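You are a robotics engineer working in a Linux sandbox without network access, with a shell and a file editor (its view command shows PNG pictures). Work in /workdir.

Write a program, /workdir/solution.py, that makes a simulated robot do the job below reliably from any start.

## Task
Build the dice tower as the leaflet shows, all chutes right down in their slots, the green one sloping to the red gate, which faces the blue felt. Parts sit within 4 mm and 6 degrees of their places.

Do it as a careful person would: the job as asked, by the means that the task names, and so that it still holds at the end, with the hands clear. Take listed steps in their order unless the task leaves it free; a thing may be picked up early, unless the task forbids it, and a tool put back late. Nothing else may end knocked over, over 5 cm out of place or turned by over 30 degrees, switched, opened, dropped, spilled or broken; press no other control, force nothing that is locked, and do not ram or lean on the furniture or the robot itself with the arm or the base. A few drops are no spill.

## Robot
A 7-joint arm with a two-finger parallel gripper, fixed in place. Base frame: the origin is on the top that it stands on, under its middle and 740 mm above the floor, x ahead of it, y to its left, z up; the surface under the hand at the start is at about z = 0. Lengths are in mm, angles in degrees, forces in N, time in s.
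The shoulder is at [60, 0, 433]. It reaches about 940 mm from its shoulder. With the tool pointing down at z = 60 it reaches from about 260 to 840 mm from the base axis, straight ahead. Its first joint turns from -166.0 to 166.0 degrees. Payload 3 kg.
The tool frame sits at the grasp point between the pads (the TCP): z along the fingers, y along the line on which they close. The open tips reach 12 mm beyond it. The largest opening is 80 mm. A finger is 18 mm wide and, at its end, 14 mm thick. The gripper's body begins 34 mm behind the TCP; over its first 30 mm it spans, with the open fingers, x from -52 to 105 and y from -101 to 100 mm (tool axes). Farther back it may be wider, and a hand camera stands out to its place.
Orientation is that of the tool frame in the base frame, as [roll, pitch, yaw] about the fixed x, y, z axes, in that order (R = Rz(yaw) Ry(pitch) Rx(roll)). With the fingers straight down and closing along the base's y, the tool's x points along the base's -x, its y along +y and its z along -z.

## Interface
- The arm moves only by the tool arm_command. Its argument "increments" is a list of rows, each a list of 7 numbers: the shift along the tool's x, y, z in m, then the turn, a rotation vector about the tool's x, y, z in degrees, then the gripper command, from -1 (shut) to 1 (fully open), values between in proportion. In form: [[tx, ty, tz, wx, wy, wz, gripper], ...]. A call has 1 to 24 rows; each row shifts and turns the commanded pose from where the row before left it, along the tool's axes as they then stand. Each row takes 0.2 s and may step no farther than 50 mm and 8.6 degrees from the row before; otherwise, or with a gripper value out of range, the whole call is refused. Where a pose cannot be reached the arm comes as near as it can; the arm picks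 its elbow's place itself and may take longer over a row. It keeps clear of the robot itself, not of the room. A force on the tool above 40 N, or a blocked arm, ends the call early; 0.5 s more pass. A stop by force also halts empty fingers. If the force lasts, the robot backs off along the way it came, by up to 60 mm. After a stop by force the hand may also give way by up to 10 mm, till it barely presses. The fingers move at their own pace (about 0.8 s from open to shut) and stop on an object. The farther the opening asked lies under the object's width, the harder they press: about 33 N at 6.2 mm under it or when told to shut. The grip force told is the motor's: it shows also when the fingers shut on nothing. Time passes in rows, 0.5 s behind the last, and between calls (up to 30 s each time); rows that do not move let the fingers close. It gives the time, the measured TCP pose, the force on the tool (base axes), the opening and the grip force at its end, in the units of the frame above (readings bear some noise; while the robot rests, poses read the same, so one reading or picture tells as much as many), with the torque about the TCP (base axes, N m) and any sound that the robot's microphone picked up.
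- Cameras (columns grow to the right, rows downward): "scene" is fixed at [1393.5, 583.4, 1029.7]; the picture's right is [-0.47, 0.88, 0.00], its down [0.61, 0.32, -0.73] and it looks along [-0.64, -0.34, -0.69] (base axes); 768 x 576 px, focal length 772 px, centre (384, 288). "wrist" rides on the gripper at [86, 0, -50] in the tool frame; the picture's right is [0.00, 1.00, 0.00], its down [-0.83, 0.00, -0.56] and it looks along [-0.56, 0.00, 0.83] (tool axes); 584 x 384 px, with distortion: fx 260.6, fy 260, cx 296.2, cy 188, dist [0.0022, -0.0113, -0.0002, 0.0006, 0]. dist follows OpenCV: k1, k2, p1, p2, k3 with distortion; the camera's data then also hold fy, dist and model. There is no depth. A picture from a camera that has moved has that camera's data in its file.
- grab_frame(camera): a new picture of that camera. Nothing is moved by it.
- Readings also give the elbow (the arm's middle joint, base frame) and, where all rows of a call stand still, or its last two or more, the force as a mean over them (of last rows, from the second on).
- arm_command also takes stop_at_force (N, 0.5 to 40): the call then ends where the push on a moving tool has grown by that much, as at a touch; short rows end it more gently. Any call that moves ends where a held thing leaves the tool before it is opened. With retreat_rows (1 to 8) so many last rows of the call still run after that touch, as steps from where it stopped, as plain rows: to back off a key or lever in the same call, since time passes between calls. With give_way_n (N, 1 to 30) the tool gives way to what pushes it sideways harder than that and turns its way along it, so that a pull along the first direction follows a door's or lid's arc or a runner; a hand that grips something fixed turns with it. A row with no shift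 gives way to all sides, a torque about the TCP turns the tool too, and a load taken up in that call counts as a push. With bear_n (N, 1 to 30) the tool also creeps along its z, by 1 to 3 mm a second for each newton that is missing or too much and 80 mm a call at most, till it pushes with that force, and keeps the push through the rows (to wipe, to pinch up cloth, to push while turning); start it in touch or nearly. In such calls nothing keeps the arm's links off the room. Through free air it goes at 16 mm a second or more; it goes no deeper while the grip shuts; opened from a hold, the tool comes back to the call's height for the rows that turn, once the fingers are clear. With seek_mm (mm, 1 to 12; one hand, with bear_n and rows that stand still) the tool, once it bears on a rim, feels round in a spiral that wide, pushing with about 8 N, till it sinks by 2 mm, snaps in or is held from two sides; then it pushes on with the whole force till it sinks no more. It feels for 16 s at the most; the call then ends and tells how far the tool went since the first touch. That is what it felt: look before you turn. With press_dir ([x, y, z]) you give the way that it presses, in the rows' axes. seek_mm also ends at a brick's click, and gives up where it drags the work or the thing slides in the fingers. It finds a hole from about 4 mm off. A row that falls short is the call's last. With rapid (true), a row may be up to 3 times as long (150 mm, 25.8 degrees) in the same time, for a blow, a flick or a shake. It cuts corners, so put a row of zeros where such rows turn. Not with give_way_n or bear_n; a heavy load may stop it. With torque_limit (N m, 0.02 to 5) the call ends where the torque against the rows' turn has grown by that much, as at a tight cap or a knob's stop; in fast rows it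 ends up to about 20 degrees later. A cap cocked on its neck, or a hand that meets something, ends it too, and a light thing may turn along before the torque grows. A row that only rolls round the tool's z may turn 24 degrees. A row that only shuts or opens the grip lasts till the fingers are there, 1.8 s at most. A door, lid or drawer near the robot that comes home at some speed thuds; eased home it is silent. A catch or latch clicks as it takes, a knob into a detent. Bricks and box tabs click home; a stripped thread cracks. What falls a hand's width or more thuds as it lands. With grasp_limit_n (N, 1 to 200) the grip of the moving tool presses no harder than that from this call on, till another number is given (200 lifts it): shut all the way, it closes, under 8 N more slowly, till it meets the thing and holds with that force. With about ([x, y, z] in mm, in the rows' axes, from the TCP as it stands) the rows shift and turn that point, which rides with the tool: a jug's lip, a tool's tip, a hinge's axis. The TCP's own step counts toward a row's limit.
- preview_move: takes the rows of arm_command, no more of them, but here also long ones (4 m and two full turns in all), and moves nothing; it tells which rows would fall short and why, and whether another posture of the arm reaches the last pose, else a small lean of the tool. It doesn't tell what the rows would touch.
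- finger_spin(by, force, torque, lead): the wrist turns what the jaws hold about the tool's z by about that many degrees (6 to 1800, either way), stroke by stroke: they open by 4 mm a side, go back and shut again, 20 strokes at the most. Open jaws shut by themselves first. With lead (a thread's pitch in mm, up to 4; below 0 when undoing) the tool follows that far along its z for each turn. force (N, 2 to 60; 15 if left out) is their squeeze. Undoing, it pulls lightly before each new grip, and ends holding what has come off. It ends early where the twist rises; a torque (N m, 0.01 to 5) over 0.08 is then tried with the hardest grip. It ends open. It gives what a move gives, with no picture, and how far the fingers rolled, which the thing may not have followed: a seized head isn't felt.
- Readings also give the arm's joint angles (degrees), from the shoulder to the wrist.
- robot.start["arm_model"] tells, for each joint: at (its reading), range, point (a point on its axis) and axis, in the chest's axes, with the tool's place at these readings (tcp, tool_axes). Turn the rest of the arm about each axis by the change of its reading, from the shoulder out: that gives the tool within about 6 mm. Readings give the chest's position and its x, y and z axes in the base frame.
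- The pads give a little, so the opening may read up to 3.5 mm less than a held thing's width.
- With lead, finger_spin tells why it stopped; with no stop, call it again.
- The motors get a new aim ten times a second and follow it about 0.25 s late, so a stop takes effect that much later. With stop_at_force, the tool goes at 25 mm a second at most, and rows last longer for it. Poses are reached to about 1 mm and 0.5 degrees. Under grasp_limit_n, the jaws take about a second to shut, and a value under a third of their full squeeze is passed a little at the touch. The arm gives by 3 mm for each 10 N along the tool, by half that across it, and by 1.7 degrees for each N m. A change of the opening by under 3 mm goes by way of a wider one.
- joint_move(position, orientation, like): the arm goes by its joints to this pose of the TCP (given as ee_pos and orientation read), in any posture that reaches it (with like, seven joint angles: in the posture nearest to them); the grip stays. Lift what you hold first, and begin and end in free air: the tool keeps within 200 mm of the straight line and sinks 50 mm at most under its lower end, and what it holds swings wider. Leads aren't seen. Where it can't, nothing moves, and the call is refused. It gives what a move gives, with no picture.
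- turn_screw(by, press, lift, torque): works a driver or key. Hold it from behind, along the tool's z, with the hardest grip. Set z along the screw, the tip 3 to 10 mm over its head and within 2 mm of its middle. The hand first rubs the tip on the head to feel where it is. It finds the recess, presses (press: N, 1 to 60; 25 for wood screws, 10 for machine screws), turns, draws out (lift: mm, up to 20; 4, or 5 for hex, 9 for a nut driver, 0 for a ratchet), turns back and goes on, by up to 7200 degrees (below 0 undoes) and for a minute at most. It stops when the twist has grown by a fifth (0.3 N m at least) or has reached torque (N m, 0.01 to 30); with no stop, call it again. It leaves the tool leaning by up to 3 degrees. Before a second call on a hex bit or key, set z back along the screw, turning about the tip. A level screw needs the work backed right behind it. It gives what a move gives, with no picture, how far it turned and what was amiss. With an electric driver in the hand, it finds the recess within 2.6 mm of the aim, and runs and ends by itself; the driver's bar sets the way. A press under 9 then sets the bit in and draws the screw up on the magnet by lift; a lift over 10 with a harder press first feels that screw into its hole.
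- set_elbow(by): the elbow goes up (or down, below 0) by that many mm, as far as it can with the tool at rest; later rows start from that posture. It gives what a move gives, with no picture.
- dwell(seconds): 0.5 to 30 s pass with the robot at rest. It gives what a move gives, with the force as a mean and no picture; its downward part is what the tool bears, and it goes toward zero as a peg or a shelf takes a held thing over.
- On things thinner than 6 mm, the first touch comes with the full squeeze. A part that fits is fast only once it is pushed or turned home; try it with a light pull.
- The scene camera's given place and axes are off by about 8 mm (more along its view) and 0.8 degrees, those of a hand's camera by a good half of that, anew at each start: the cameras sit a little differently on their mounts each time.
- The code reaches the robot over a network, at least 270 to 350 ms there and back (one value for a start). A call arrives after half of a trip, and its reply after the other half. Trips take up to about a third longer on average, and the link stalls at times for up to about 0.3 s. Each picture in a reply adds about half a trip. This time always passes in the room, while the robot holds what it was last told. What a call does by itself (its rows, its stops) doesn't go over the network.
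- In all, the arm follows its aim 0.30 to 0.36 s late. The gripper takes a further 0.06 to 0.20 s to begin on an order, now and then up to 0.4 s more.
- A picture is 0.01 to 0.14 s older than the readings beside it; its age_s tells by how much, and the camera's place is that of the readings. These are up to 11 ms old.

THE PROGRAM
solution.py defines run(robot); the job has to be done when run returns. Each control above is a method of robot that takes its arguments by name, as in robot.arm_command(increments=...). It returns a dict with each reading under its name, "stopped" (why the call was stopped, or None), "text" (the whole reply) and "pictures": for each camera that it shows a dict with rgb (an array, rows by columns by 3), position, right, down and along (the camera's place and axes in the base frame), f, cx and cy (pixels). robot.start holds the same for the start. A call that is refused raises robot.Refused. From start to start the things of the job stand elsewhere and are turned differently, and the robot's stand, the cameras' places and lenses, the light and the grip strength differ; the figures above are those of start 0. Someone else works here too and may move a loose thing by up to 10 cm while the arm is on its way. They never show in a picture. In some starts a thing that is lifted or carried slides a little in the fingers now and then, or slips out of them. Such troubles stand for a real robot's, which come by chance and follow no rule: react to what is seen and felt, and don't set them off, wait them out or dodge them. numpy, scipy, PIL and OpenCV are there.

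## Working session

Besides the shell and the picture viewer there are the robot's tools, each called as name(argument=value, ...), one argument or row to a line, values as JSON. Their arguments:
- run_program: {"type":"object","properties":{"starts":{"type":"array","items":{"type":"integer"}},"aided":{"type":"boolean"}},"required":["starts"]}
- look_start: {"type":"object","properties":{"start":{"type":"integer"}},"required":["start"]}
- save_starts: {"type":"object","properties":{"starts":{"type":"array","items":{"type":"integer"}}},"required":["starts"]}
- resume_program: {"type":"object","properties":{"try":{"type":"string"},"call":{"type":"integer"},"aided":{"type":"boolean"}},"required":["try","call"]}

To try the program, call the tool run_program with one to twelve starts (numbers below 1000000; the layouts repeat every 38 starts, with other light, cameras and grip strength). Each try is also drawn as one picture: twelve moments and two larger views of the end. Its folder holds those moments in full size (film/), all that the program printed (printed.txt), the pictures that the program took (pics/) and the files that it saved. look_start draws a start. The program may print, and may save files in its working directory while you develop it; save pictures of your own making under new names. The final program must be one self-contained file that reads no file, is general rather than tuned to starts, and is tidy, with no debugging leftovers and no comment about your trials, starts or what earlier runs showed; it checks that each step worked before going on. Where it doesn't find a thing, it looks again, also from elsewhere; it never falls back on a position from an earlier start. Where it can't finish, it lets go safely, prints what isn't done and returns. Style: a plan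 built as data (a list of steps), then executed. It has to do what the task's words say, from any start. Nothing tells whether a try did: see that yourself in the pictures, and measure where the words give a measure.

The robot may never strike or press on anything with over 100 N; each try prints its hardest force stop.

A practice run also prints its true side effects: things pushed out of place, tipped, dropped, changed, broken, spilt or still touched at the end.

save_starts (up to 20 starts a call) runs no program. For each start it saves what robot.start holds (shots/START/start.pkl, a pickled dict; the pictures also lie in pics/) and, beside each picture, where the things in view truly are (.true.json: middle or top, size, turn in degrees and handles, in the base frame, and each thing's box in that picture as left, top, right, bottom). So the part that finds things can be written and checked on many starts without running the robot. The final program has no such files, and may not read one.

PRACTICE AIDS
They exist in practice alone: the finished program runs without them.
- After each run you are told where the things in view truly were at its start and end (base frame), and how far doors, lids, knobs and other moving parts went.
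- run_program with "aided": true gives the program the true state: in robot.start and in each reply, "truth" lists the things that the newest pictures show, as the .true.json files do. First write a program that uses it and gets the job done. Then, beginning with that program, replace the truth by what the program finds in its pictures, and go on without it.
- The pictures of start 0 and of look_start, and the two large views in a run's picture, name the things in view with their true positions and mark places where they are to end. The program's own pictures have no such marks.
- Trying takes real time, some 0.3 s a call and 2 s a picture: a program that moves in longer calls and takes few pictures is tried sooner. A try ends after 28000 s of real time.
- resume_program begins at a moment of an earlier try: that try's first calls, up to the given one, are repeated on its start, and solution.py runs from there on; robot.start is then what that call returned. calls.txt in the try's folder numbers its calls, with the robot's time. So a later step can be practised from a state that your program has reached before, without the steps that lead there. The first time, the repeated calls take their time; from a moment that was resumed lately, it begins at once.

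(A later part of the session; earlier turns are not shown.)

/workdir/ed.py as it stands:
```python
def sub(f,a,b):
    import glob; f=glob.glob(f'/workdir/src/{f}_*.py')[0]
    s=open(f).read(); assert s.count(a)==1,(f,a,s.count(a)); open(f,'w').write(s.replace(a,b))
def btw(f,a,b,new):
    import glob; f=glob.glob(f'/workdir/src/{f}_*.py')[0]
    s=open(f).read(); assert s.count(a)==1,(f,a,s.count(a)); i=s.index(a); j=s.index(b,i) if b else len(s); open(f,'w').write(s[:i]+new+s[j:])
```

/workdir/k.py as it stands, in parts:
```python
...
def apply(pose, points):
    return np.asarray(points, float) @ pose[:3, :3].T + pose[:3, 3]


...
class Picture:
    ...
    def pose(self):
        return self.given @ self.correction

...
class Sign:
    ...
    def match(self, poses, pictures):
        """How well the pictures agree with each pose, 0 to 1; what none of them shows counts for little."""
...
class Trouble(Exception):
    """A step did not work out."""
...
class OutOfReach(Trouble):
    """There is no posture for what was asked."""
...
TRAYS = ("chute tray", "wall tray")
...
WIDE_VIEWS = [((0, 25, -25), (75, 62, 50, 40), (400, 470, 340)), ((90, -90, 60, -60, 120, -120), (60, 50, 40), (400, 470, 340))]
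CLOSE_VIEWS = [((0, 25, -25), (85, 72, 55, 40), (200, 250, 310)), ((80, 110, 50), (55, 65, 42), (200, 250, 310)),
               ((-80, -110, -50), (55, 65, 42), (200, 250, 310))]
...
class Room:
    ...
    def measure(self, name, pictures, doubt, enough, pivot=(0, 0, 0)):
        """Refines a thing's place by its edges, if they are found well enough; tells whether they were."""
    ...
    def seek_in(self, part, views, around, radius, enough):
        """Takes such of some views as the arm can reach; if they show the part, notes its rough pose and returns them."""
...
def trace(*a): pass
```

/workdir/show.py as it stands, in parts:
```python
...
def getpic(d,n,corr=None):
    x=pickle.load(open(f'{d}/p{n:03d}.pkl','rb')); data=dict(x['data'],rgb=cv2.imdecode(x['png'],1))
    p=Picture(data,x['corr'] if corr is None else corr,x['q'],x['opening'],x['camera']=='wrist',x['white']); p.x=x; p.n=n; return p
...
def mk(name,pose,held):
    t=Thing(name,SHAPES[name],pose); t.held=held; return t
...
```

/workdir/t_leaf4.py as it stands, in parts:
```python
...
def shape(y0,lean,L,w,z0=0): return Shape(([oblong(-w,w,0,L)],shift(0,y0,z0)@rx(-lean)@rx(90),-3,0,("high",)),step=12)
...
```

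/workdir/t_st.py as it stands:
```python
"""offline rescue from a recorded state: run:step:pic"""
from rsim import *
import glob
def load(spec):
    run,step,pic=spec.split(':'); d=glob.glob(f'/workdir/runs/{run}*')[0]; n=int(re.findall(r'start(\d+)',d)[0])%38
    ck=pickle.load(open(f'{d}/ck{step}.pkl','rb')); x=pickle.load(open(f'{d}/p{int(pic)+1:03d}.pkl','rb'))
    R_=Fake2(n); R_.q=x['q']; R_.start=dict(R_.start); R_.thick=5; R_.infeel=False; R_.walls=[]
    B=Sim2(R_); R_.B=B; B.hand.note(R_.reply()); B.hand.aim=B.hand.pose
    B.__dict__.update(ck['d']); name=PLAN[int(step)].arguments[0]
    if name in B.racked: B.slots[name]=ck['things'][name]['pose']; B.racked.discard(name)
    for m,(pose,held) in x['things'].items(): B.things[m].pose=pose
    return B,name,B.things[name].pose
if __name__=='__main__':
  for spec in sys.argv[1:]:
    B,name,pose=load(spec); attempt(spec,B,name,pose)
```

```bash
cd /workdir && cat > e_c.py <<'EOF'
from ed import sub,btw
sub('g','''            raise Trouble(f"cannot find the {part.name}")
        return pictures
''','''            raise Trouble(f"cannot find the {part.name}")
        for tray in TRAYS:
            self.measure(tray, pictures, (2.5, 2.5, 0, 0, 0, 0.8), 0.6)
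        return pictures
''')
sub('g','if quality > 0.52:','if quality > 0.55:')
EOF
python3 e_c.py && python3 dev.py && cat > t_seek.py <<'EOF'
"""replays recorded wide/close seeks with the present code"""
from show import *
import re,sys,time
np.set_printoptions(precision=0,suppress=True,linewidth=200)
class R(Room):
    def __init__(s,P):
        s.P=list(P); s.things={n:mk(n,*v) for n,v in P[0].x['things'].items()}
    def look(s,*a):
        if not s.P: raise OutOfReach()
        return s.P.pop(0)
import k
for d in sorted(glob.glob('/workdir/runs/'+sys.argv[1]+'*')):
    pics=[]; last=None; n=0
    for l in open(d+'/trace.txt'):
        m=re.match(r'\[\d+\] pic (\d+)',l)
        if m: pics.append(int(m[1]))
        m=re.match(r'\[\d+\] seek (.*) (\d\.\d\d) (.*)',l)
        if m and n<int(sys.argv[2]):
            n+=1; name=m[1]; P=[getpic(d,i) for i in pics[-3:]]
            close=P[-1].x['things'][name][0] is not None
            if not close: P=P[-2:]
            B=R(P); part=B.things[name]; out=[]
            k.trace=lambda *a: out.append(a)
            c=P[-1].pose[:3,3]-P[-1].pose[:3,2]*P[-1].pose[2,3]/P[-1].pose[2,2]
            around=apply(part.pose,part.shape.middle) if close else c
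            B.seek_in(part,CLOSE_VIEWS if close else WIDE_VIEWS,around,90 if close else 320,0)
            print(d[-12:],pics[-1],name,'close' if close else 'wide ','old',m[2],m[3],'new %.2f'%out[0][2],out[0][3],flush=True)
        if 'inspect' in l and n<int(sys.argv[2]): print('      ',l.strip())
EOF
timeout 560 python3 t_seek.py 033 5
```

```text
033_start120 20 first side wall wide  old 0.88 [741.8  487.09  39.54] new 0.83 [748. 486.  29.]
033_start120 23 first side wall close old 0.93 [741.87 490.13  36.54] new 0.93 [742. 490.  37.]
       [87] inspect 0.75 [741.86 488.7   34.66] [ 0.09  0.93 -0.34]
033_start120 26 first side wall close old 0.93 [632.04 548.15   6.14] new 0.94 [632. 548.   6.]
       [104] inspect 0.77 [632.19 548.23   2.6 ] [-0.    1.    0.01]
033_start120 33 first side wall close old 0.97 [339.09 392.6    5.18] new 0.97 [339. 392.   6.]
       [136] inspect 0.81 [339.65 392.83   2.11] [-0.    1.    0.01]
033_start120 93 crown wide  old 0.90 [236.49 406.36  28.89] new 0.90 [236. 407.  27.]
033_start121 25 second side wall wide  old 0.66 [ 419.42 -681.73   84.1 ] new 0.71 [ 422. -681.   85.]
033_start121 28 second side wall close old 0.97 [ 438.04 -714.28   37.41] new 0.97 [ 438. -714.   38.]
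       [112] inspect 0.78 [ 437.44 -714.78   34.93] [-0.15  0.93 -0.33]
033_start121 35 second side wall close old 0.94 [ 374.48 -490.56    5.19] new 0.94 [ 374. -490.    5.]
       [143] inspect 0.84 [ 375.25 -489.27    3.12] [0.02 1.   0.01]
033_start121 53 green chute wide  old 0.97 [ 131.89 -586.95    5.72] new 0.97 [ 132. -587.    4.]
033_start121 56 green chute close old 1.00 [ 131.68 -587.81    2.65] new 1.00 [ 132. -588.    3.]
033_start122 18 first side wall wide  old 0.96 [609.86 452.67  21.2 ] new 0.96 [609. 453.  22.]
033_start122 21 first side wall close old 0.96 [610.53 453.33  20.36] new 0.96 [611. 454.  20.]
       [140] inspect 0.67 [609.66 452.94  17.43] [-0.01  0.99 -0.16]
033_start122 26 first side wall wide  old 0.95 [420.84 277.02   9.4 ] new 0.95 [421. 277.   9.]
033_start122 29 first side wall close old 0.98 [421.59 278.43   4.5 ] new 0.98 [421. 279.   5.]
       [171] inspect 0.76 [420.8  277.89   1.97] [0.02 1.   0.01]
033_start122 61 first yellow chute wide  old 0.63 [733.77 299.2   38.1 ] new 0.75 [521. 303.  13.]
033_start123 43 second yellow chute wide  old 0.81 [419.9  -19.53  28.49] new 0.81 [420. -20.  30.]
033_start123 46 second yellow chute close old 0.80 [421.12 -20.76  31.89] new 0.79 [421. -21.  32.]
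       [198] inspect 0.77 [420.54 -21.8   28.68] [-0.   -0.01  1.  ]
033_start123 51 second yellow chute wide  old 0.85 [419.29 -20.14  31.84] new 0.85 [418. -22.  32.]
033_start123 54 second yellow chute close old 0.80 [420.56 -20.55  31.81] new 0.80 [421. -20.  31.]
       [230] inspect 0.76 [419.49 -21.97  28.51] [ 0.   -0.01  1.  ]
033_start123 60 second yellow chute wide  old 0.96 [386.5  219.85   4.56] new 0.96 [387. 220.   5.]
033_start124 16 first side wall wide  old 0.65 [ 439.94 -225.31   78.83] new 0.65 [ 430. -237.   80.]
033_start124 19 first side wall close old 0.59 [ 459.77 -213.99   12.67] new 0.60 [ 347. -307.   87.]
033_start124 21 first side wall wide  old 0.61 [679.68 291.78  15.34] new 0.61 [856. 187.  28.]
033_start124 24 first side wall close old 0.60 [651.16 196.62  80.63] new 0.61 [840. 165.  64.]
       [86] inspect 0.25 [651.52 201.27  92.47] [-0.76 -0.48 -0.43]
033_start124 26 first side wall wide  old 0.71 [128.34  -5.23  54.99] new 0.71 [ 89. 139.  16.]
033_start125 46 second yellow chute wide  old 0.95 [ 433.11 -198.39    5.29] new 0.95 [ 433. -200.    6.]
033_start125 49 second yellow chute close old 0.89 [ 433.87 -198.95    5.12] new 0.88 [ 434. -199.    4.]
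       [214] inspect 0.77 [ 434.37 -198.83    2.35] [ 0.02  1.   -0.01]
033_start125 52 second yellow chute close old 0.99 [ 425.59 -200.47    4.62] new 0.99 [ 426. -201.    4.]
       [230] inspect 0.76 [ 427.38 -199.61    2.71] [ 0. -1. -0.]
033_start125 55 second yellow chute close old 0.90 [ 426.9  -199.36    3.48] new 0.90 [ 427. -199.    5.]
       [245] inspect 0.76 [ 427.74 -200.01    2.43] [ 0.01  1.   -0.  ]
033_start125 58 second yellow chute close old 0.90 [ 426.99 -199.65    3.31] new 0.90 [ 427. -200.    4.]
033_start126 26 second side wall wide  old 0.62 [219.27 371.93  17.74] new 0.64 [629. 560.  69.]
033_start126 29 second side wall close old 0.59 [237.71 494.46 100.27] new 0.62 [ 56. 313.  48.]
033_start126 31 second side wall wide  old 0.62 [699.96 232.1   32.54] new 0.67 [174. 125.  66.]
033_start126 34 second side wall close old 0.60 [691.11 284.2   15.17] new 0.61 [706. 253.  13.]
       [133] inspect 0.26 [689.11 285.93  12.98] [-0.11  0.99 -0.03]
033_start126 36 second side wall wide  old 0.62 [703.64 255.79  18.1 ] new 0.61 [1106.  396.   90.]
033_start127 46 second yellow chute wide  old 0.66 [406.28 330.71  60.27] new 0.66 [433. 308.  30.]
033_start127 49 second yellow chute close old 0.64 [475.04 337.88  70.93] new 0.65 [416. 437.  25.]
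       [215] inspect 0.66 [474.67 333.39  70.63] [-0.91 -0.41 -0.04]
033_start127 53 second yellow chute close old 0.62 [431.98 301.08  27.38] new 0.66 [433. 308.  43.]
       [232] inspect 0.56 [444.69 308.07  25.11] [-0.52 -0.84  0.15]
033_start127 56 second yellow chute close old 0.59 [391.61 389.25  52.43] new 0.60 [399. 387.  37.]
033_start127 58 second yellow chute wide  old 0.64 [424.06 303.8   38.86] new 0.66 [434. 308.  30.]
033_start128 30 green chute wide  old 1.00 [585.26 278.9    3.89] new 1.00 [585. 279.   4.]
033_start128 33 green chute close old 1.00 [586.15 279.61   3.14] new 1.00 [586. 279.   3.]
       [135] inspect 0.76 [585.82 278.94   2.53] [ 0.    1.   -0.01]
033_start128 40 green chute close old 1.00 [561.14 236.68   3.47] new 1.00 [561. 237.   3.]
       [170] inspect 0.77 [560.53 237.23   2.87] [-0. -1.  0.]
033_start128 86 crown wide  old 0.90 [296.88 352.97  31.94] new 0.89 [295. 352.  36.]
033_start128 89 crown close old 0.79 [293.89 350.69  34.76] new 0.80 [294. 350.  34.]
033_start129 58 blue wall wide  old 0.98 [594.54 453.31  16.62] new 0.98 [595. 453.  17.]
033_start129 61 blue wall close old 0.99 [592.45 455.22  15.96] new 0.99 [593. 455.  16.]
       [283] inspect 0.75 [593.13 456.75  13.19] [-0.05 -0.99 -0.11]
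033_start130 30 green chute wide  old 1.00 [445.35 122.11   8.76] new 1.00 [446. 121.   8.]
033_start130 33 green chute close old 1.00 [446.41 121.16  11.01] new 1.00 [447. 121.  11.]
       [148] inspect 0.77 [447.14 121.14   9.81] [ 0.13 -0.99 -0.11]
033_start130 58 second yellow chute wide  old 0.82 [431.67 146.84   5.16] new 0.82 [431. 146.   6.]
033_start130 61 second yellow chute close old 0.98 [431.9  148.09   2.9 ] new 0.98 [432. 148.   3.]
       [294] inspect 0.77 [432.74 148.26   1.37] [-0.03 -1.    0.01]
033_start130 68 second yellow chute close old 0.97 [377.04  48.93  23.2 ] new 0.97 [377.  49.  23.]
033_start131 30 green chute wide  old 1.00 [468.83 101.09  16.4 ] new 1.00 [469. 101.  18.]
033_start131 33 green chute close old 1.00 [469.51 100.86  19.85] new 1.00 [469. 101.  20.]
       [138] inspect 0.79 [468.68 101.08  17.55] [ 0.   -0.88 -0.48]
033_start131 40 green chute close old 1.00 [ 299.2  -121.87   29.46] new 1.00 [ 298. -123.   29.]
       [169] inspect 0.73 [ 299.14 -122.47   28.25] [ 0.01  1.   -0.01]
033_start131 50 green chute wide  old 0.86 [301.77  32.53  45.66] new 0.86 [302.  32.  46.]
033_start131 53 green chute close old 0.79 [302.26  29.67  46.46] new 0.78 [302.  30.  46.]
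```

```bash
cd /workdir && sed -n 190,350p runs/033_start123/trace.txt | grep -v -E "  hop|  fit" | cut -c1-220 | head -70
```

```text
[158] wall second side wall [  0.3  -30.97  -0.57] [  0.81 -31.19 107.96]
[161] STOP arm_command stopped in row 4: the force on the tool changed by as much a [0.30 -0.90 0.90] [0.02 -0.04 -0.04]
[161] feel True [0. 0.] -1.00 [ 0.62 -0.11 -1.   -0.1  -0.02 -0.01]
[166] STOP arm_command stopped in row 11: the force on the tool changed by as much  [0.30 -0.40 1.30] [-0.02 0.04 -0.03]
[166] press 0 -1.06
[168] pic 38 wrist
[168] ==== step 8 slide in the top chute t 384.20 cpu 47.06
[171] pic 39 wrist
[171] grip second yellow chute [  0.   0.  28.   0.  -0. 180.] 5 0.47 [ -10.7    27.79   -2.68  153.54  -44.64   -1.78 -189.  ]
[176] pic 40 wrist
[179] closed 4.50
[180] pic 41 wrist
[180] in hand [-0.32  0.25  0.4  -0.01  0.22  0.19]
[182] STOP arm_command stopped in row 6: the held thing left the tool; the commande [0.60 0.40 1.10] [0.01 0.00 0.00]
[182] TROUBLE Trouble('the arm was stopped (stopped in row 6: the held thing left the tool; the commanded pose is now the measured one)')
[182] NOTE recover False
[183] ==== step 8 slide in the top chute t 414.90 cpu 49.72
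[186] pic 42 wrist
[189] pic 43 wrist
[189] seek second yellow chute 0.81 [419.9  -19.53  28.49]
[192] pic 44 wrist
[195] pic 45 wrist
[198] pic 46 wrist
[198] seek second yellow chute 0.80 [421.12 -20.76  31.89]
[198] inspect 0.77 [420.54 -21.8   28.68] [-0.   -0.01  1.  ]
[198] grip second yellow chute [ 0.  0. 28.  0. -0.  0.] 5 0.46 [  2.66  27.75   3.18 153.17  45.98  -1.    99.  ]
[201] pic 47 wrist
[201] grip second yellow chute [ 0.  0. 28.  0. -0.  0.] 5 0.46 [  2.4   27.74   3.39 153.3   45.51  -1.18  99.  ]
[206] pic 48 wrist
[211] closed 4.40
[212] pic 49 wrist
[212] in hand [-1.1   1.1   0.44 -0.02  0.31  0.07]
[214] STOP arm_command stopped in row 6: the held thing left the tool; the commande [0.00 0.20 0.20] [-0.01 -0.02 0.01]
[214] TROUBLE Trouble('the arm was stopped (stopped in row 6: the held thing left the tool; the commanded pose is now the measured one)')
[214] NOTE recover True
[215] ==== step 8 slide in the top chute t 491.90 cpu 69.45
[218] pic 50 wrist
[221] pic 51 wrist
[221] seek second yellow chute 0.85 [419.29 -20.14  31.84]
[224] pic 52 wrist
[227] pic 53 wrist
[230] pic 54 wrist
[230] seek second yellow chute 0.80 [420.56 -20.55  31.81]
[230] inspect 0.76 [419.49 -21.97  28.51] [ 0.   -0.01  1.  ]
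[230] grip second yellow chute [  0.     0.    30.35 -31.26   0.   177.27] 5 0.28 [ 10.9   26.82 -10.87 147.72 -19.79  22.89 -21.  ]
[233] pic 55 wrist
[233] grip second yellow chute [  0.     0.    30.35 -31.26   0.   177.27] 5 0.28 [ 11.11  26.82 -11.01 147.79 -19.69  22.79 -21.  ]
[238] pic 56 wrist
[242] closed 4.50
[243] pic 57 wrist
[243] in hand [ 0.48 -0.9   0.47 -0.22 -0.04 -0.01]
[246] pic 58 wrist
[246]   TRUTH held short chute err(tool) [ 0.47 -0.81 -0.4 ] tilt 0 est 0.25 yaw 41.00 est -139.25
[249] SOUND heard thud
[251] NOTE TESTDROP second yellow chute [533.44 253.34 266.4 ]
[251] TROUBLE Trouble('test drop')
[251] NOTE recover False
[252] ==== step 8 slide in the top chute t 580.40 cpu 92.12
[255] pic 59 wrist
[258] pic 60 wrist
[258] seek second yellow chute 0.96 [386.5  219.85   4.56]
[262] pic 61 wrist
[266] pic 62 wrist
[269] pic 63 wrist
[269] seek second yellow chute 0.97 [386.78 219.8    3.68]
[269] inspect 0.74 [386.73 220.51   2.31] [ 0.    1.   -0.01]
[269] grip second yellow chute [  0.    11.53  29.29 -52.44  52.44  78.48] 74.00 -0.19 [-13.23  43.74  22.2  151.78 -30.64 -15.14 -61.  ]
[273] pic 64 wrist
[275] STOP arm_command stopped in row 19: the force on the tool changed by as much  [0.10 -0.80 -0.40] [-0.01 0.01 0.01]
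[275] touched [-0.12  0.08  1.27]
```

```bash
cd /workdir && (timeout 500 python3 t_st.py 033_start129:10:61 033_start125:8:49 033_start131:6:33 033_start123:10:95 > /tmp/a.txt 2>&1 & timeout 500 python3 sim.py 0 5 15 16 17 25 > /tmp/b.txt 2>&1; wait; cat /tmp/a.txt /tmp/b.txt | cut -c1-300)
```

```text
033_start129:10:61 blue wall [593. 457.  13.] r749 z: [-0.05, -0.99, -0.11] ok G(w66 -0.16) RACK G(w5 0.53) 20s
033_start125:8:49 second yellow [ 376. -214.    2.] r433 z: [-0.0, 1.0, 0.0] ok - - G(w42 0.43) LYING G(w74 0.43) RACK G(w5 0.50) 92s
033_start131:6:33 green chute [469. 101.  18.] r479 z: [0.0, -0.88, -0.48] ok - - G(w74 0.47) LYING - G(w74 0.25) UPRIGHT G(w5 0.49) 143s
033_start123:10:95 blue wall [474. 353.   2.] r591 z: [-0.0, 1.0, 0.0] ok G(w66 -0.41) RACK G(w5 0.54) 13s
 0 wall  73 over -108 jr  3 near   92  604  |(9) |(2) |5  480 z271 j145 |3  652 z347 j276 |2  616 z234 j148 |2  266 z190 j100 |3  482 z269 j117 |3  713 z274 j131 |1  133 z232 j 76 |2  402 z268 j 88 46s [0.0, [0.0, 0.0, 26.0], 0.86, 0.86]
 5 wall  96 over  -82 jr  5 near   74  584  |(9) |4  451 z254 j155 |4  460 z287 j144 |4  805 z341 j190 |3  284 z190 j 95 |2  461 z231 j129 |4  498 z275 j 72 |3  361 z289 j 59 |2  391 z237 j 75 41s [1.0, 1.0]
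15 wall  97 over -117 jr  4 near    0  649  |(9) |3  522 z261 j116 |3  588 z304 j292 |3  679 z317 j166 |1  307 z190 j 72 |3  514 z269 j108 |3  423 z293 j 76 |2  232 z251 j 52 |2  470 z236 j 88 32s [1.0, 1.0]
16 wall  97 over  -68 jr  4 near  236  506  |(9) |2  482 z294 j 96 |2  437 z297 j 65 |2  152 z163 j 80 |4  507 z285 j144 |1  213 z231 j 80 |2  356 z303 j 78 |3  831 z281 j158 |2  321 z237 j 53 53s [0.9, 0.9]
17 wall  90 over  -43 jr  4 near  156  743  |(9) |3  346 z255 j 54 |2  416 z279 j156 |2  290 z163 j125 |3  475 z203 j146 |1  203 z231 j 59 |1  315 z220 j 84 |4  967 z296 j125 |2  516 z268 j 83 36s [1.0, 1.0]
25 wall 130 over  -81 jr  7 near  367 1130  |(9) |2  335 z311 j103 |4  549 z330 j149 |3  500 z313 j 75 |2  285 z196 j 66 |1  227 z231 j 43 |3  515 z273 j 66 |1  373 z245 j 54 |3  558 z267 j 83 33s [1.0, 1.0]
```

```bash
cd /workdir && ls runs | tail -3 && grep -n -E "FINGER_ROOM|def unrack|caught|4.0\):|0.72\)" src/*.py | cut -c1-170 && DROP=2 python3 dev.py && tail -3 solution.py | cut -c1-100
```

```text
033_start129
033_start130
033_start131
src/b_kin.py:44:def postures(pose, step=4.0):
src/c_plan.py:71:def usable_postures(path, boxes, load, step=4.0):
src/c_plan.py:80:def best_posture(paths, boxes, near, load, step=4.0):
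src/c_plan.py:126:        for _ in range(400):
src/g_room.py:142:        for margin in (30.0, 15.0, 4.0):
src/g_room.py:329:        pictures = self.seek_in(part, CLOSE_VIEWS, apply(part.pose, middle), 90, 0.72)
src/h_grips.py:24:FINGER_ROOM = 7.0       # how far the fingertips may stand out under a part that is laid down
src/i_handle.py:21:    def unrack(self, part):
src/i_handle.py:167:        lowest, caught, tries, way = np.inf, np.inf, iter(()), [tool(offset, height_now() - 1.5)]
src/i_handle.py:174:            if height < min(fitting.mouth, caught) - 3:
src/i_handle.py:195:            offset, caught = centre + step, height
src/i_handle.py:229:        seats = [up(FINGER_ROOM * (pose[2, 2] < 0.9)) @ pose for pose in itertools.islice(seats, 40)]
src/i_handle.py:271:        elif not hand.feel(up(-10 - FINGER_ROOM) @ path[-1], force=berth.force, mm=0.8):
_RESUME=None
_PATCH=''
_DROP=2
```

run_program(
  starts=[132,133,134,135,136,137,138,139,140,141,142,143],
  aided=true,
)

```text
start 132: the program ran to its end; ended at 1306 s after 566 calls; force stops 0; side effects: tower side1 on the floor; picture: runs/034_start132/film.png
truly, at the start (base frame, mm): tower base middle [529.0, 232.0, 14.0], turned 143.0 degrees; long chute middle [293.0, 119.0, 42.0], turned 55.0 degrees; short chute middle [351.0, 78.0, 29.0], turned 55.0 degrees; short chute middle [408.0, 38.0, 29.0], turned 55.0 degrees; slotted side wall middle [344.0, -52.0, 95.0], turned 55.0 degrees; slotted side wall middle [287.0, -12.0, 95.0], turned -125.0 degrees; blue end wall middle [681.0, 422.0, 95.0], turned 60.0 degrees; red gate wall middle [742.0, 387.0, 95.0], turned 60.0 degrees; tower crown middle [630.0, 465.0, 23.0], turned 134.0 degrees; dice tower leaflet middle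 [288.0, 489.0, 133.0], turned 32.0 degrees
truly, at the end (base frame, mm): tower base middle [529.0, 232.0, 14.0], turned 143.0 degrees; long chute middle [293.0, 119.0, 42.0], turned 55.0 degrees; short chute middle [351.0, 78.0, 29.0], turned 55.0 degrees; short chute middle [408.0, 38.0, 29.0], turned 55.0 degrees; slotted side wall middle [554.0, 174.0, 96.0], turned 143.0 degrees; slotted side wall middle [610.0, -306.0, -737.0], turned -103.0 degrees; blue end wall middle [681.0, 422.0, 95.0], turned 60.0 degrees; red gate wall middle [742.0, 387.0, 95.0], turned 60.0 degrees; tower crown middle [630.0, 465.0, 23.0], turned 134.0 degrees; tower chute tray middle [323.0, 30.0, 13.0], turned 55.0 degrees; dice tower leaflet middle [288.0, 489.0, 133.0], turned 32.0 degrees
Trying to stand the second side wall: test drop.
Trying to stand the second side wall: cannot find the second side wall.
Trying to stand the second side wall: cannot find the second side wall.
Trying to stand the second side wall: cannot find the second side wall.
Trying to stand the second side wall: cannot find the second side wall.
Trying to stand the second side wall: cannot find the second side wall.
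Trying to stand the second side wall: cannot find the second side wall.
Not done: stand the second side wall, keep the base to hand, slide in the green chute, slide in the middle chute, slide in the top chute, stand the red gate wall, stand the blue wall, put on the crown.

start 133: the program ran to its end; ended at 1106 s after 468 calls; force stops 0; side effects: none; picture: runs/034_start133/film.png
truly, at the start (base frame, mm): tower base middle [637.0, 121.0, 14.0], turned 154.0 degrees; long chute middle [345.0, -8.0, 42.0], turned 40.0 degrees; short chute middle [389.0, -62.0, 29.0], turned 40.0 degrees; short chute middle [434.0, -116.0, 29.0], turned 40.0 degrees; slotted side wall middle [350.0, -186.0, 95.0], turned 40.0 degrees; slotted side wall middle [305.0, -132.0, 95.0], turned -140.0 degrees; blue end wall middle [757.0, 250.0, 95.0], turned 42.0 degrees; red gate wall middle [803.0, 198.0, 95.0], turned 42.0 degrees; tower crown middle [848.0, 314.0, 23.0], turned 67.0 degrees; dice tower leaflet middle [325.0, 318.0, 133.0], turned 45.0 degrees
truly, at the end (base frame, mm): tower base middle [637.0, 122.0, 14.0], turned 128.0 degrees; long chute middle [671.0, 77.0, 58.0], turned 38.0 degrees; short chute middle [664.0, 87.0, 114.0], turned 38.0 degrees; short chute middle [677.0, 70.0, 155.0], turned 38.0 degrees; slotted side wall middle [647.0, 60.0, 96.0], turned 128.0 degrees; slotted side wall middle [695.0, 98.0, 96.0], turned 128.0 degrees; blue end wall middle [690.0, 54.0, 96.0], turned 38.0 degrees; red gate wall middle [652.0, 103.0, 96.0], turned 38.0 degrees; tower crown middle [672.0, 79.0, 188.0], turned 38.0 degrees; tower wall tray middle [799.0, 282.0, 13.0], turned 41.0 degrees; dice tower leaflet middle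 [325.0, 318.0, 133.0], turned 45.0 degrees; tower chute tray middle [350.0, -101.0, 13.0], turned 40.0 degrees
Trying to slide in the middle chute: test drop.
Trying to put on the crown: test drop.
The dice tower is built.

start 134: the program ran to its end; ended at 1098 s after 471 calls; force stops 0; side effects: none; picture: runs/034_start134/film.png
truly, at the start (base frame, mm): tower base middle [422.0, -399.0, 14.0], turned 71.0 degrees; long chute middle [183.0, -301.0, 42.0], turned 4.0 degrees; short chute middle [188.0, -371.0, 29.0], turned 4.0 degrees; short chute middle [193.0, -441.0, 29.0], turned 4.0 degrees; slotted side wall middle [83.0, -449.0, 95.0], turned 4.0 degrees; slotted side wall middle [78.0, -379.0, 95.0], turned -176.0 degrees; blue end wall middle [695.0, -380.0, 95.0], turned 8.0 degrees; red gate wall middle [704.0, -449.0, 95.0], turned 8.0 degrees; tower crown middle [668.0, -312.0, 23.0], turned 7.0 degrees; dice tower leaflet middle [444.0, -57.0, 133.0], turned 7.0 degrees
truly, at the end (base frame, mm): tower base middle [422.0, -399.0, 14.0], turned 71.0 degrees; long chute middle [404.0, -452.0, 58.0], turned -18.0 degrees; short chute middle [408.0, -441.0, 114.0], turned 162.0 degrees; short chute middle [401.0, -461.0, 155.0], turned -18.0 degrees; slotted side wall middle [375.0, -442.0, 96.0], turned 72.0 degrees; slotted side wall middle [434.0, -461.0, 96.0], turned 72.0 degrees; blue end wall middle [395.0, -480.0, 96.0], turned -19.0 degrees; red gate wall middle [414.0, -422.0, 96.0], turned -18.0 degrees; tower crown middle [404.0, -452.0, 188.0], turned -18.0 degrees; tower chute tray middle [133.0, -378.0, 13.0], turned 4.0 degrees; dice tower leaflet middle [444.0, -57.0, 133.0], turned 7.0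 degrees; tower wall tray middle [750.0, -377.0, 13.0], turned 8.0 degrees
Trying to stand the first side wall: test drop.
Trying to stand the red gate wall: test drop.
The dice tower is built.

start 135: the program ran to its end; ended at 1089 s after 465 calls; force stops 0; side effects: none; picture: runs/034_start135/film.png
truly, at the start (base frame, mm): tower base middle [395.0, 352.0, 14.0], turned 96.0 degrees; long chute middle [622.0, 283.0, 42.0], turned -176.0 degrees; short chute middle [616.0, 353.0, 29.0], turned -176.0 degrees; short chute middle [611.0, 423.0, 29.0], turned -176.0 degrees; slotted side wall middle [721.0, 431.0, 95.0], turned -176.0 degrees; slotted side wall middle [726.0, 361.0, 95.0], turned 4.0 degrees; blue end wall middle [102.0, 327.0, 95.0], turned 177.0 degrees; red gate wall middle [106.0, 397.0, 95.0], turned 177.0 degrees; tower crown middle [6.0, 373.0, 23.0], turned -10.0 degrees; tower wall tray middle [47.0, 335.0, 13.0], turned 177.0 degrees; dice tower leaflet middle [392.0, 6.0, 133.0], turned 174.0 degrees; tower chute tray middle [671.0, 362.0, 13.0], turned -176.0 degrees
truly, at the end (base frame, mm): tower base middle [395.0, 352.0, 14.0], turned 96.0 degrees; long chute middle [401.0, 296.0, 58.0], turned -174.0 degrees; short chute middle [400.0, 308.0, 114.0], turned -174.0 degrees; short chute middle [402.0, 286.0, 155.0], turned -174.0 degrees; slotted side wall middle [371.0, 294.0, 96.0], turned 96.0 degrees; slotted side wall middle [432.0, 300.0, 96.0], turned 96.0 degrees; blue end wall middle [405.0, 267.0, 96.0], turned 6.0 degrees; red gate wall middle [398.0, 328.0, 96.0], turned -174.0 degrees; tower crown middle [402.0, 298.0, 188.0], turned -84.0 degrees; dice tower leaflet middle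 [392.0, 6.0, 133.0], turned 174.0 degrees; tower chute tray middle [671.0, 361.0, 13.0], turned -176.0 degrees; tower wall tray middle [47.0, 335.0, 13.0], turned 177.0 degrees
Trying to slide in the top chute: test drop.
Trying to stand the blue wall: test drop.
The dice tower is built.

start 136: the program ran to its end; ended at 1261 s after 421 calls; force stops 1, the hardest at 40 N; side effects: none; picture: runs/034_start136/film.png
truly, at the start (base frame, mm): tower base middle [556.0, 104.0, 14.0], turned 0.0 degrees; long chute middle [337.0, -17.0, 42.0], turned 37.0 degrees; short chute middle [379.0, -74.0, 29.0], turned 37.0 degrees; short chute middle [421.0, -130.0, 29.0], turned 37.0 degrees; slotted side wall middle [332.0, -195.0, 95.0], turned 37.0 degrees; slotted side wall middle [290.0, -139.0, 95.0], turned -143.0 degrees; blue end wall middle [733.0, 328.0, 95.0], turned 46.0 degrees; red gate wall middle [783.0, 279.0, 95.0], turned 46.0 degrees; tower crown middle [760.0, 429.0, 23.0], turned 138.0 degrees; dice tower leaflet middle [303.0, 348.0, 133.0], turned 53.0 degrees
truly, at the end (base frame, mm): tower base middle [556.0, 105.0, 14.0], turned -25.0 degrees; long chute middle [329.0, -9.0, 23.0], turned -141.0 degrees; short chute middle [379.0, -75.0, 29.0], turned 37.0 degrees; short chute middle [421.0, -131.0, 29.0], turned 37.0 degrees; slotted side wall middle [519.0, 156.0, 96.0], turned -25.0 degrees; slotted side wall middle [493.0, 100.0, 96.0], turned -25.0 degrees; blue end wall middle [733.0, 328.0, 95.0], turned 46.0 degrees; red gate wall middle [783.0, 279.0, 95.0], turned 46.0 degrees; tower crown middle [760.0, 429.0, 23.0], turned 138.0 degrees; tower chute tray middle [338.0, -111.0, 13.0], turned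 37.0 degrees; dice tower leaflet middle [303.0, 348.0, 133.0], turned 53.0 degrees
Trying to slide in the green chute: test drop.
Trying to slide in the green chute: the green chute does not stand ready.
Trying to slide in the green chute: there is nothing under the green chute.
Trying to slide in the green chute: there is nothing under the green chute.
Trying to slide in the green chute: there is nothing under the green chute.
Trying to slide in the green chute: there is nothing under the green chute.
Trying to slide in the green chute: there is nothing under the green chute.
Not done: slide in the green chute, slide in the middle chute, slide in the top chute, stand the red gate wall, stand the blue wall, put on the crown.

start 137: the program ran to its end; ended at 1017 s after 444 calls; force stops 0; side effects: none; picture: runs/034_start137/film.png
truly, at the start (base frame, mm): tower base middle [504.0, 278.0, 14.0], turned 102.0 degrees; long chute middle [683.0, 267.0, 42.0], turned 170.0 degrees; short chute middle [695.0, 337.0, 29.0], turned 170.0 degrees; short chute middle [706.0, 406.0, 29.0], turned 170.0 degrees; slotted side wall middle [815.0, 387.0, 95.0], turned 170.0 degrees; slotted side wall middle [803.0, 318.0, 95.0], turned -10.0 degrees; blue end wall middle [229.0, 315.0, 95.0], turned 172.0 degrees; red gate wall middle [239.0, 384.0, 95.0], turned 172.0 degrees; tower crown middle [100.0, 320.0, 23.0], turned 171.0 degrees; tower wall tray middle [175.0, 327.0, 13.0], turned 172.0 degrees
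truly, at the end (base frame, mm): tower base middle [493.0, 316.0, 14.0], turned 116.0 degrees; long chute middle [517.0, 266.0, 58.0], turned 26.0 degrees; short chute middle [512.0, 276.0, 114.0], turned -154.0 degrees; short chute middle [522.0, 257.0, 155.0], turned -154.0 degrees; slotted side wall middle [489.0, 253.0, 96.0], turned 115.0 degrees; slotted side wall middle [544.0, 280.0, 96.0], turned 116.0 degrees; blue end wall middle [530.0, 239.0, 96.0], turned -154.0 degrees; red gate wall middle [503.0, 294.0, 96.0], turned -154.0 degrees; tower crown middle [516.0, 266.0, 188.0], turned 116.0 degrees; tower chute tray middle [749.0, 332.0, 13.0], turned 170.0 degrees; dice tower leaflet middle [494.0, 0.0, 133.0], turned -173.0 degrees; tower wall tray middle [176.0, 328.0, 13.0], turned 172.0 degrees
Trying to slide in the middle chute: test drop.
Trying to stand the red gate wall: test drop.
The dice tower is built.

start 138: the program ran to its end; ended at 993 s after 276 calls; force stops 0; side effects: none; picture: runs/034_start138/film.png
truly, at the start (base frame, mm): tower base middle [564.0, 113.0, 14.0], turned 120.0 degrees; long chute middle [336.0, -7.0, 42.0], turned 50.0 degrees; short chute middle [390.0, -52.0, 29.0], turned 50.0 degrees; short chute middle [443.0, -97.0, 29.0], turned 50.0 degrees; slotted side wall middle [372.0, -182.0, 95.0], turned 50.0 degrees; slotted side wall middle [319.0, -136.0, 95.0], turned -130.0 degrees; blue end wall middle [726.0, 327.0, 95.0], turned 43.0 degrees; red gate wall middle [774.0, 276.0, 95.0], turned 43.0 degrees; tower crown middle [824.0, 373.0, 23.0], turned 73.0 degrees; tower chute tray middle [358.0, -98.0, 13.0], turned 50.0 degrees
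truly, at the end (base frame, mm): tower base middle [564.0, 114.0, 14.0], turned 120.0 degrees; long chute middle [591.0, 65.0, 58.0], turned -150.0 degrees; short chute middle [219.0, 9.0, 3.0], turned 11.0 degrees; short chute middle [443.0, -97.0, 29.0], turned 51.0 degrees; slotted side wall middle [564.0, 51.0, 96.0], turned 120.0 degrees; slotted side wall middle [618.0, 82.0, 96.0], turned 120.0 degrees; blue end wall middle [726.0, 327.0, 95.0], turned 43.0 degrees; red gate wall middle [774.0, 276.0, 95.0], turned 43.0 degrees; tower crown middle [824.0, 373.0, 23.0], turned 73.0 degrees; tower chute tray middle [358.0, -99.0, 13.0], turned 51.0 degrees; dice tower leaflet middle [307.0, 333.0, 133.0], turned 54.0 degrees
Trying to slide in the middle chute: test drop.
Trying to slide in the middle chute: the arm was stopped (the held thing left the tool; the commanded pose is now the measured one).
Trying to slide in the middle chute: the arm fell short.
Trying to slide in the middle chute: there is nowhere to put the first yellow chute.
Trying to slide in the middle chute: there is nowhere to put the first yellow chute.
Trying to slide in the middle chute: there is nowhere to put the first yellow chute.
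Trying to slide in the middle chute: there is nowhere to put the first yellow chute.
Trying to stand down: the arm fell short.
Trying to stand down: the arm fell short.
Trying to stand down: there is nowhere to put the first yellow chute.
Trying to stand down: the arm fell short.
Trying to stand down: there is nowhere to put the first yellow chute.
Trying to stand down: the arm fell short.
Trying to stand down: there is nowhere to put the first yellow chute.
Not done: slide in the middle chute, slide in the top chute, stand the red gate wall, stand the blue wall, put on the crown.

start 139: the program ran to its end; ended at 1262 s after 527 calls; force stops 0; side effects: none; picture: runs/034_start139/film.png
truly, at the start (base frame, mm): tower base middle [548.0, 292.0, 14.0], turned -91.0 degrees; long chute middle [737.0, 266.0, 42.0], turned -172.0 degrees; short chute middle [728.0, 335.0, 29.0], turned -172.0 degrees; short chute middle [718.0, 405.0, 29.0], turned -172.0 degrees; slotted side wall middle [827.0, 419.0, 95.0], turned -172.0 degrees; slotted side wall middle [837.0, 350.0, 95.0], turned 8.0 degrees; blue end wall middle [204.0, 339.0, 95.0], turned -167.0 degrees; red gate wall middle [189.0, 407.0, 95.0], turned -167.0 degrees; tower crown middle [73.0, 379.0, 23.0], turned 160.0 degrees; tower wall tray middle [150.0, 332.0, 13.0], turned -167.0 degrees
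truly, at the end (base frame, mm): tower base middle [548.0, 292.0, 14.0], turned -91.0 degrees; long chute middle [550.0, 348.0, 58.0], turned 178.0 degrees; short chute middle [549.0, 337.0, 114.0], turned 178.0 degrees; short chute middle [551.0, 358.0, 155.0], turned -2.0 degrees; slotted side wall middle [580.0, 346.0, 96.0], turned -92.0 degrees; slotted side wall middle [519.0, 348.0, 96.0], turned -92.0 degrees; blue end wall middle [550.0, 378.0, 96.0], turned 178.0 degrees; red gate wall middle [549.0, 317.0, 96.0], turned 178.0 degrees; tower crown middle [550.0, 347.0, 188.0], turned 88.0 degrees; tower chute tray middle [785.0, 341.0, 13.0], turned -171.0 degrees; dice tower leaflet middle [446.0, 30.0, 133.0], turned -174.0 degrees
Trying to slide in the green chute: test drop.
Trying to slide in the top chute: test drop.
The dice tower is built.

start 140: the program ran to its end; ended at 1587 s after 735 calls; force stops 0; side effects: none; picture: runs/034_start140/film.png
truly, at the start (base frame, mm): tower base middle [487.0, 158.0, 14.0], turned -95.0 degrees; long chute middle [293.0, 23.0, 42.0], turned 53.0 degrees; short chute middle [349.0, -19.0, 29.0], turned 53.0 degrees; short chute middle [405.0, -61.0, 29.0], turned 53.0 degrees; slotted side wall middle [340.0, -149.0, 95.0], turned 53.0 degrees; slotted side wall middle [284.0, -107.0, 95.0], turned -127.0 degrees; blue end wall middle [714.0, 323.0, 95.0], turned 38.0 degrees; red gate wall middle [757.0, 267.0, 95.0], turned 38.0 degrees; tower crown middle [764.0, 443.0, 23.0], turned -110.0 degrees; dice tower leaflet middle [338.0, 365.0, 133.0], turned 43.0 degrees; tower wall tray middle [761.0, 352.0, 13.0], turned 38.0 degrees; tower chute tray middle [320.0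, -66.0, 13.0], turned 53.0 degrees
truly, at the end (base frame, mm): tower base middle [487.0, 158.0, 14.0], turned -95.0 degrees; long chute middle [492.0, 214.0, 58.0], turned -6.0 degrees; short chute middle [491.0, 202.0, 114.0], turned -6.0 degrees; short chute middle [493.0, 223.0, 155.0], turned 174.0 degrees; slotted side wall middle [522.0, 210.0, 96.0], turned -96.0 degrees; slotted side wall middle [462.0, 216.0, 96.0], turned -95.0 degrees; blue end wall middle [495.0, 243.0, 96.0], turned 175.0 degrees; red gate wall middle [489.0, 182.0, 96.0], turned -5.0 degrees; tower crown middle [548.0, 24.0, 39.0], turned 48.0 degrees; dice tower leaflet middle [338.0, 365.0, 133.0], turned 43.0 degrees; tower chute tray middle [321.0, -67.0, 13.0], turned 53.0 degrees
Trying to stand the blue wall: test drop.
Trying to put on the crown: test drop.
Trying to put on the crown: cannot find the crown.
Trying to put on the crown: cannot find the crown.
Trying to put on the crown: cannot find the crown.
Trying to put on the crown: cannot find the crown.
Trying to put on the crown: cannot find the crown.
Trying to put on the crown: cannot find the crown.
Not done: put on the crown.

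start 141: the program ran to its end; ended at 828 s after 385 calls; force stops 0; side effects: none; picture: runs/034_start141/film.png
truly, at the start (base frame, mm): tower base middle [550.0, 402.0, 14.0], turned -91.0 degrees; long chute middle [776.0, 237.0, 42.0], turned -155.0 degrees; short chute middle [747.0, 300.0, 29.0], turned -155.0 degrees; short chute middle [718.0, 364.0, 29.0], turned -155.0 degrees; slotted side wall middle [818.0, 410.0, 95.0], turned -155.0 degrees; slotted side wall middle [847.0, 346.0, 95.0], turned 25.0 degrees; blue end wall middle [234.0, 342.0, 95.0], turned -161.0 degrees; red gate wall middle [211.0, 408.0, 95.0], turned -161.0 degrees; tower crown middle [87.0, 362.0, 23.0], turned -161.0 degrees; tower wall tray middle [180.0, 329.0, 13.0], turned -161.0 degrees
truly, at the end (base frame, mm): tower base middle [551.0, 402.0, 14.0], turned -65.0 degrees; long chute middle [776.0, 237.0, 42.0], turned -155.0 degrees; short chute middle [747.0, 300.0, 29.0], turned -155.0 degrees; short chute middle [718.0, 364.0, 29.0], turned -155.0 degrees; slotted side wall middle [556.0, 465.0, 96.0], turned -65.0 degrees; slotted side wall middle [906.0, 427.0, 44.0], turned -155.0 degrees; blue end wall middle [234.0, 342.0, 95.0], turned -161.0 degrees; red gate wall middle [211.0, 408.0, 95.0], turned -161.0 degrees; tower crown middle [87.0, 362.0, 23.0], turned -161.0 degrees
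Trying to stand the second side wall: test drop.
Trying to stand the second side wall: cannot find the second side wall.
Trying to stand the second side wall: cannot find the second side wall.
Trying to stand the second side wall: the second side wall has moved.
Trying to stand the second side wall: cannot find the second side wall.
Trying to stand the second side wall: cannot find the second side wall.
Trying to stand the second side wall: cannot find the second side wall.
Not done: stand the second side wall, keep the base to hand, slide in the green chute, slide in the middle chute, slide in the top chute, stand the red gate wall, stand the blue wall, put on the crown.

start 142: the program ran to its end; ended at 1900 s after 812 calls; force stops 0; side effects: none; picture: runs/034_start142/film.png
truly, at the start (base frame, mm): tower base middle [148.0, 514.0, 14.0], turned -68.0 degrees; long chute middle [191.0, 275.0, 42.0], turned 91.0 degrees; short chute middle [261.0, 276.0, 29.0], turned 91.0 degrees; short chute middle [331.0, 277.0, 29.0], turned 91.0 degrees; slotted side wall middle [333.0, 167.0, 95.0], turned 91.0 degrees; slotted side wall middle [263.0, 166.0, 95.0], turned -89.0 degrees; blue end wall middle [246.0, 777.0, 95.0], turned 87.0 degrees; red gate wall middle [315.0, 773.0, 95.0], turned 87.0 degrees; tower crown middle [340.0, 503.0, 15.0], turned 31.0 degrees; dice tower leaflet middle [-88.0, 515.0, 133.0], turned 87.0 degrees; tower chute tray middle [267.0, 221.0, 13.0], turned 91.0 degrees
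truly, at the end (base frame, mm): tower base middle [150.0, 513.0, 14.0], turned -56.0 degrees; long chute middle [119.0, 560.0, 58.0], turned 34.0 degrees; short chute middle [125.0, 550.0, 114.0], turned 34.0 degrees; short chute middle [113.0, 568.0, 155.0], turned -146.0 degrees; slotted side wall middle [144.0, 576.0, 96.0], turned -56.0 degrees; slotted side wall middle [94.0, 542.0, 96.0], turned -56.0 degrees; blue end wall middle [103.0, 585.0, 96.0], turned -146.0 degrees; red gate wall middle [137.0, 533.0, 96.0], turned 34.0 degrees; tower crown middle [353.0, 405.0, 39.0], turned -171.0 degrees; dice tower leaflet middle [-88.0, 515.0, 133.0], turned 87.0 degrees
Trying to stand the blue wall: test drop.
Trying to stand the blue wall: the blue wall cannot be stood up.
Trying to put on the crown: test drop.
Trying to put on the crown: cannot find the crown.
Trying to put on the crown: cannot find the crown.
Trying to put on the crown: cannot find the crown.
Trying to put on the crown: cannot find the crown.
Trying to put on the crown: cannot find the crown.
Trying to put on the crown: cannot find the crown.
Not done: put on the crown.

start 143: the program ran to its end; ended at 1556 s after 602 calls; force stops 0; side effects: none; picture: runs/034_start143/film.png
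truly, at the start (base frame, mm): tower base middle [533.0, 64.0, 14.0], turned -112.0 degrees; long chute middle [308.0, -65.0, 42.0], turned 38.0 degrees; short chute middle [351.0, -120.0, 29.0], turned 38.0 degrees; short chute middle [394.0, -175.0, 29.0], turned 38.0 degrees; slotted side wall middle [307.0, -243.0, 95.0], turned 38.0 degrees; slotted side wall middle [264.0, -188.0, 95.0], turned -142.0 degrees; blue end wall middle [721.0, 291.0, 95.0], turned 36.0 degrees; red gate wall middle [762.0, 234.0, 95.0], turned 36.0 degrees; tower crown middle [773.0, 396.0, 23.0], turned 177.0 degrees; dice tower leaflet middle [325.0, 306.0, 133.0], turned 36.0 degrees; tower wall tray middle [769.0, 319.0, 13.0], turned 36.0 degrees
truly, at the end (base frame, mm): tower base middle [533.0, 64.0, 14.0], turned -112.0 degrees; long chute middle [554.0, 116.0, 58.0], turned 158.0 degrees; short chute middle [550.0, 105.0, 114.0], turned -22.0 degrees; short chute middle [558.0, 125.0, 155.0], turned 158.0 degrees; slotted side wall middle [583.0, 103.0, 96.0], turned -112.0 degrees; slotted side wall middle [526.0, 127.0, 96.0], turned -112.0 degrees; blue end wall middle [566.0, 143.0, 96.0], turned -22.0 degrees; red gate wall middle [543.0, 87.0, 96.0], turned -22.0 degrees; tower crown middle [554.0, 115.0, 188.0], turned 158.0 degrees; dice tower leaflet middle [325.0, 306.0, 133.0], turned 36.0 degrees; tower wall tray middle [769.0, 319.0, 13.0], turned 36.0 degrees; tower chute tray middle [311.0, -158.0, 13.0], turned 38.0 degrees
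Trying to slide in the green chute: test drop.
Trying to stand the red gate wall: test drop.
Trying to stand the red gate wall: the red wall does not stand ready.
The dice tower is built.
```

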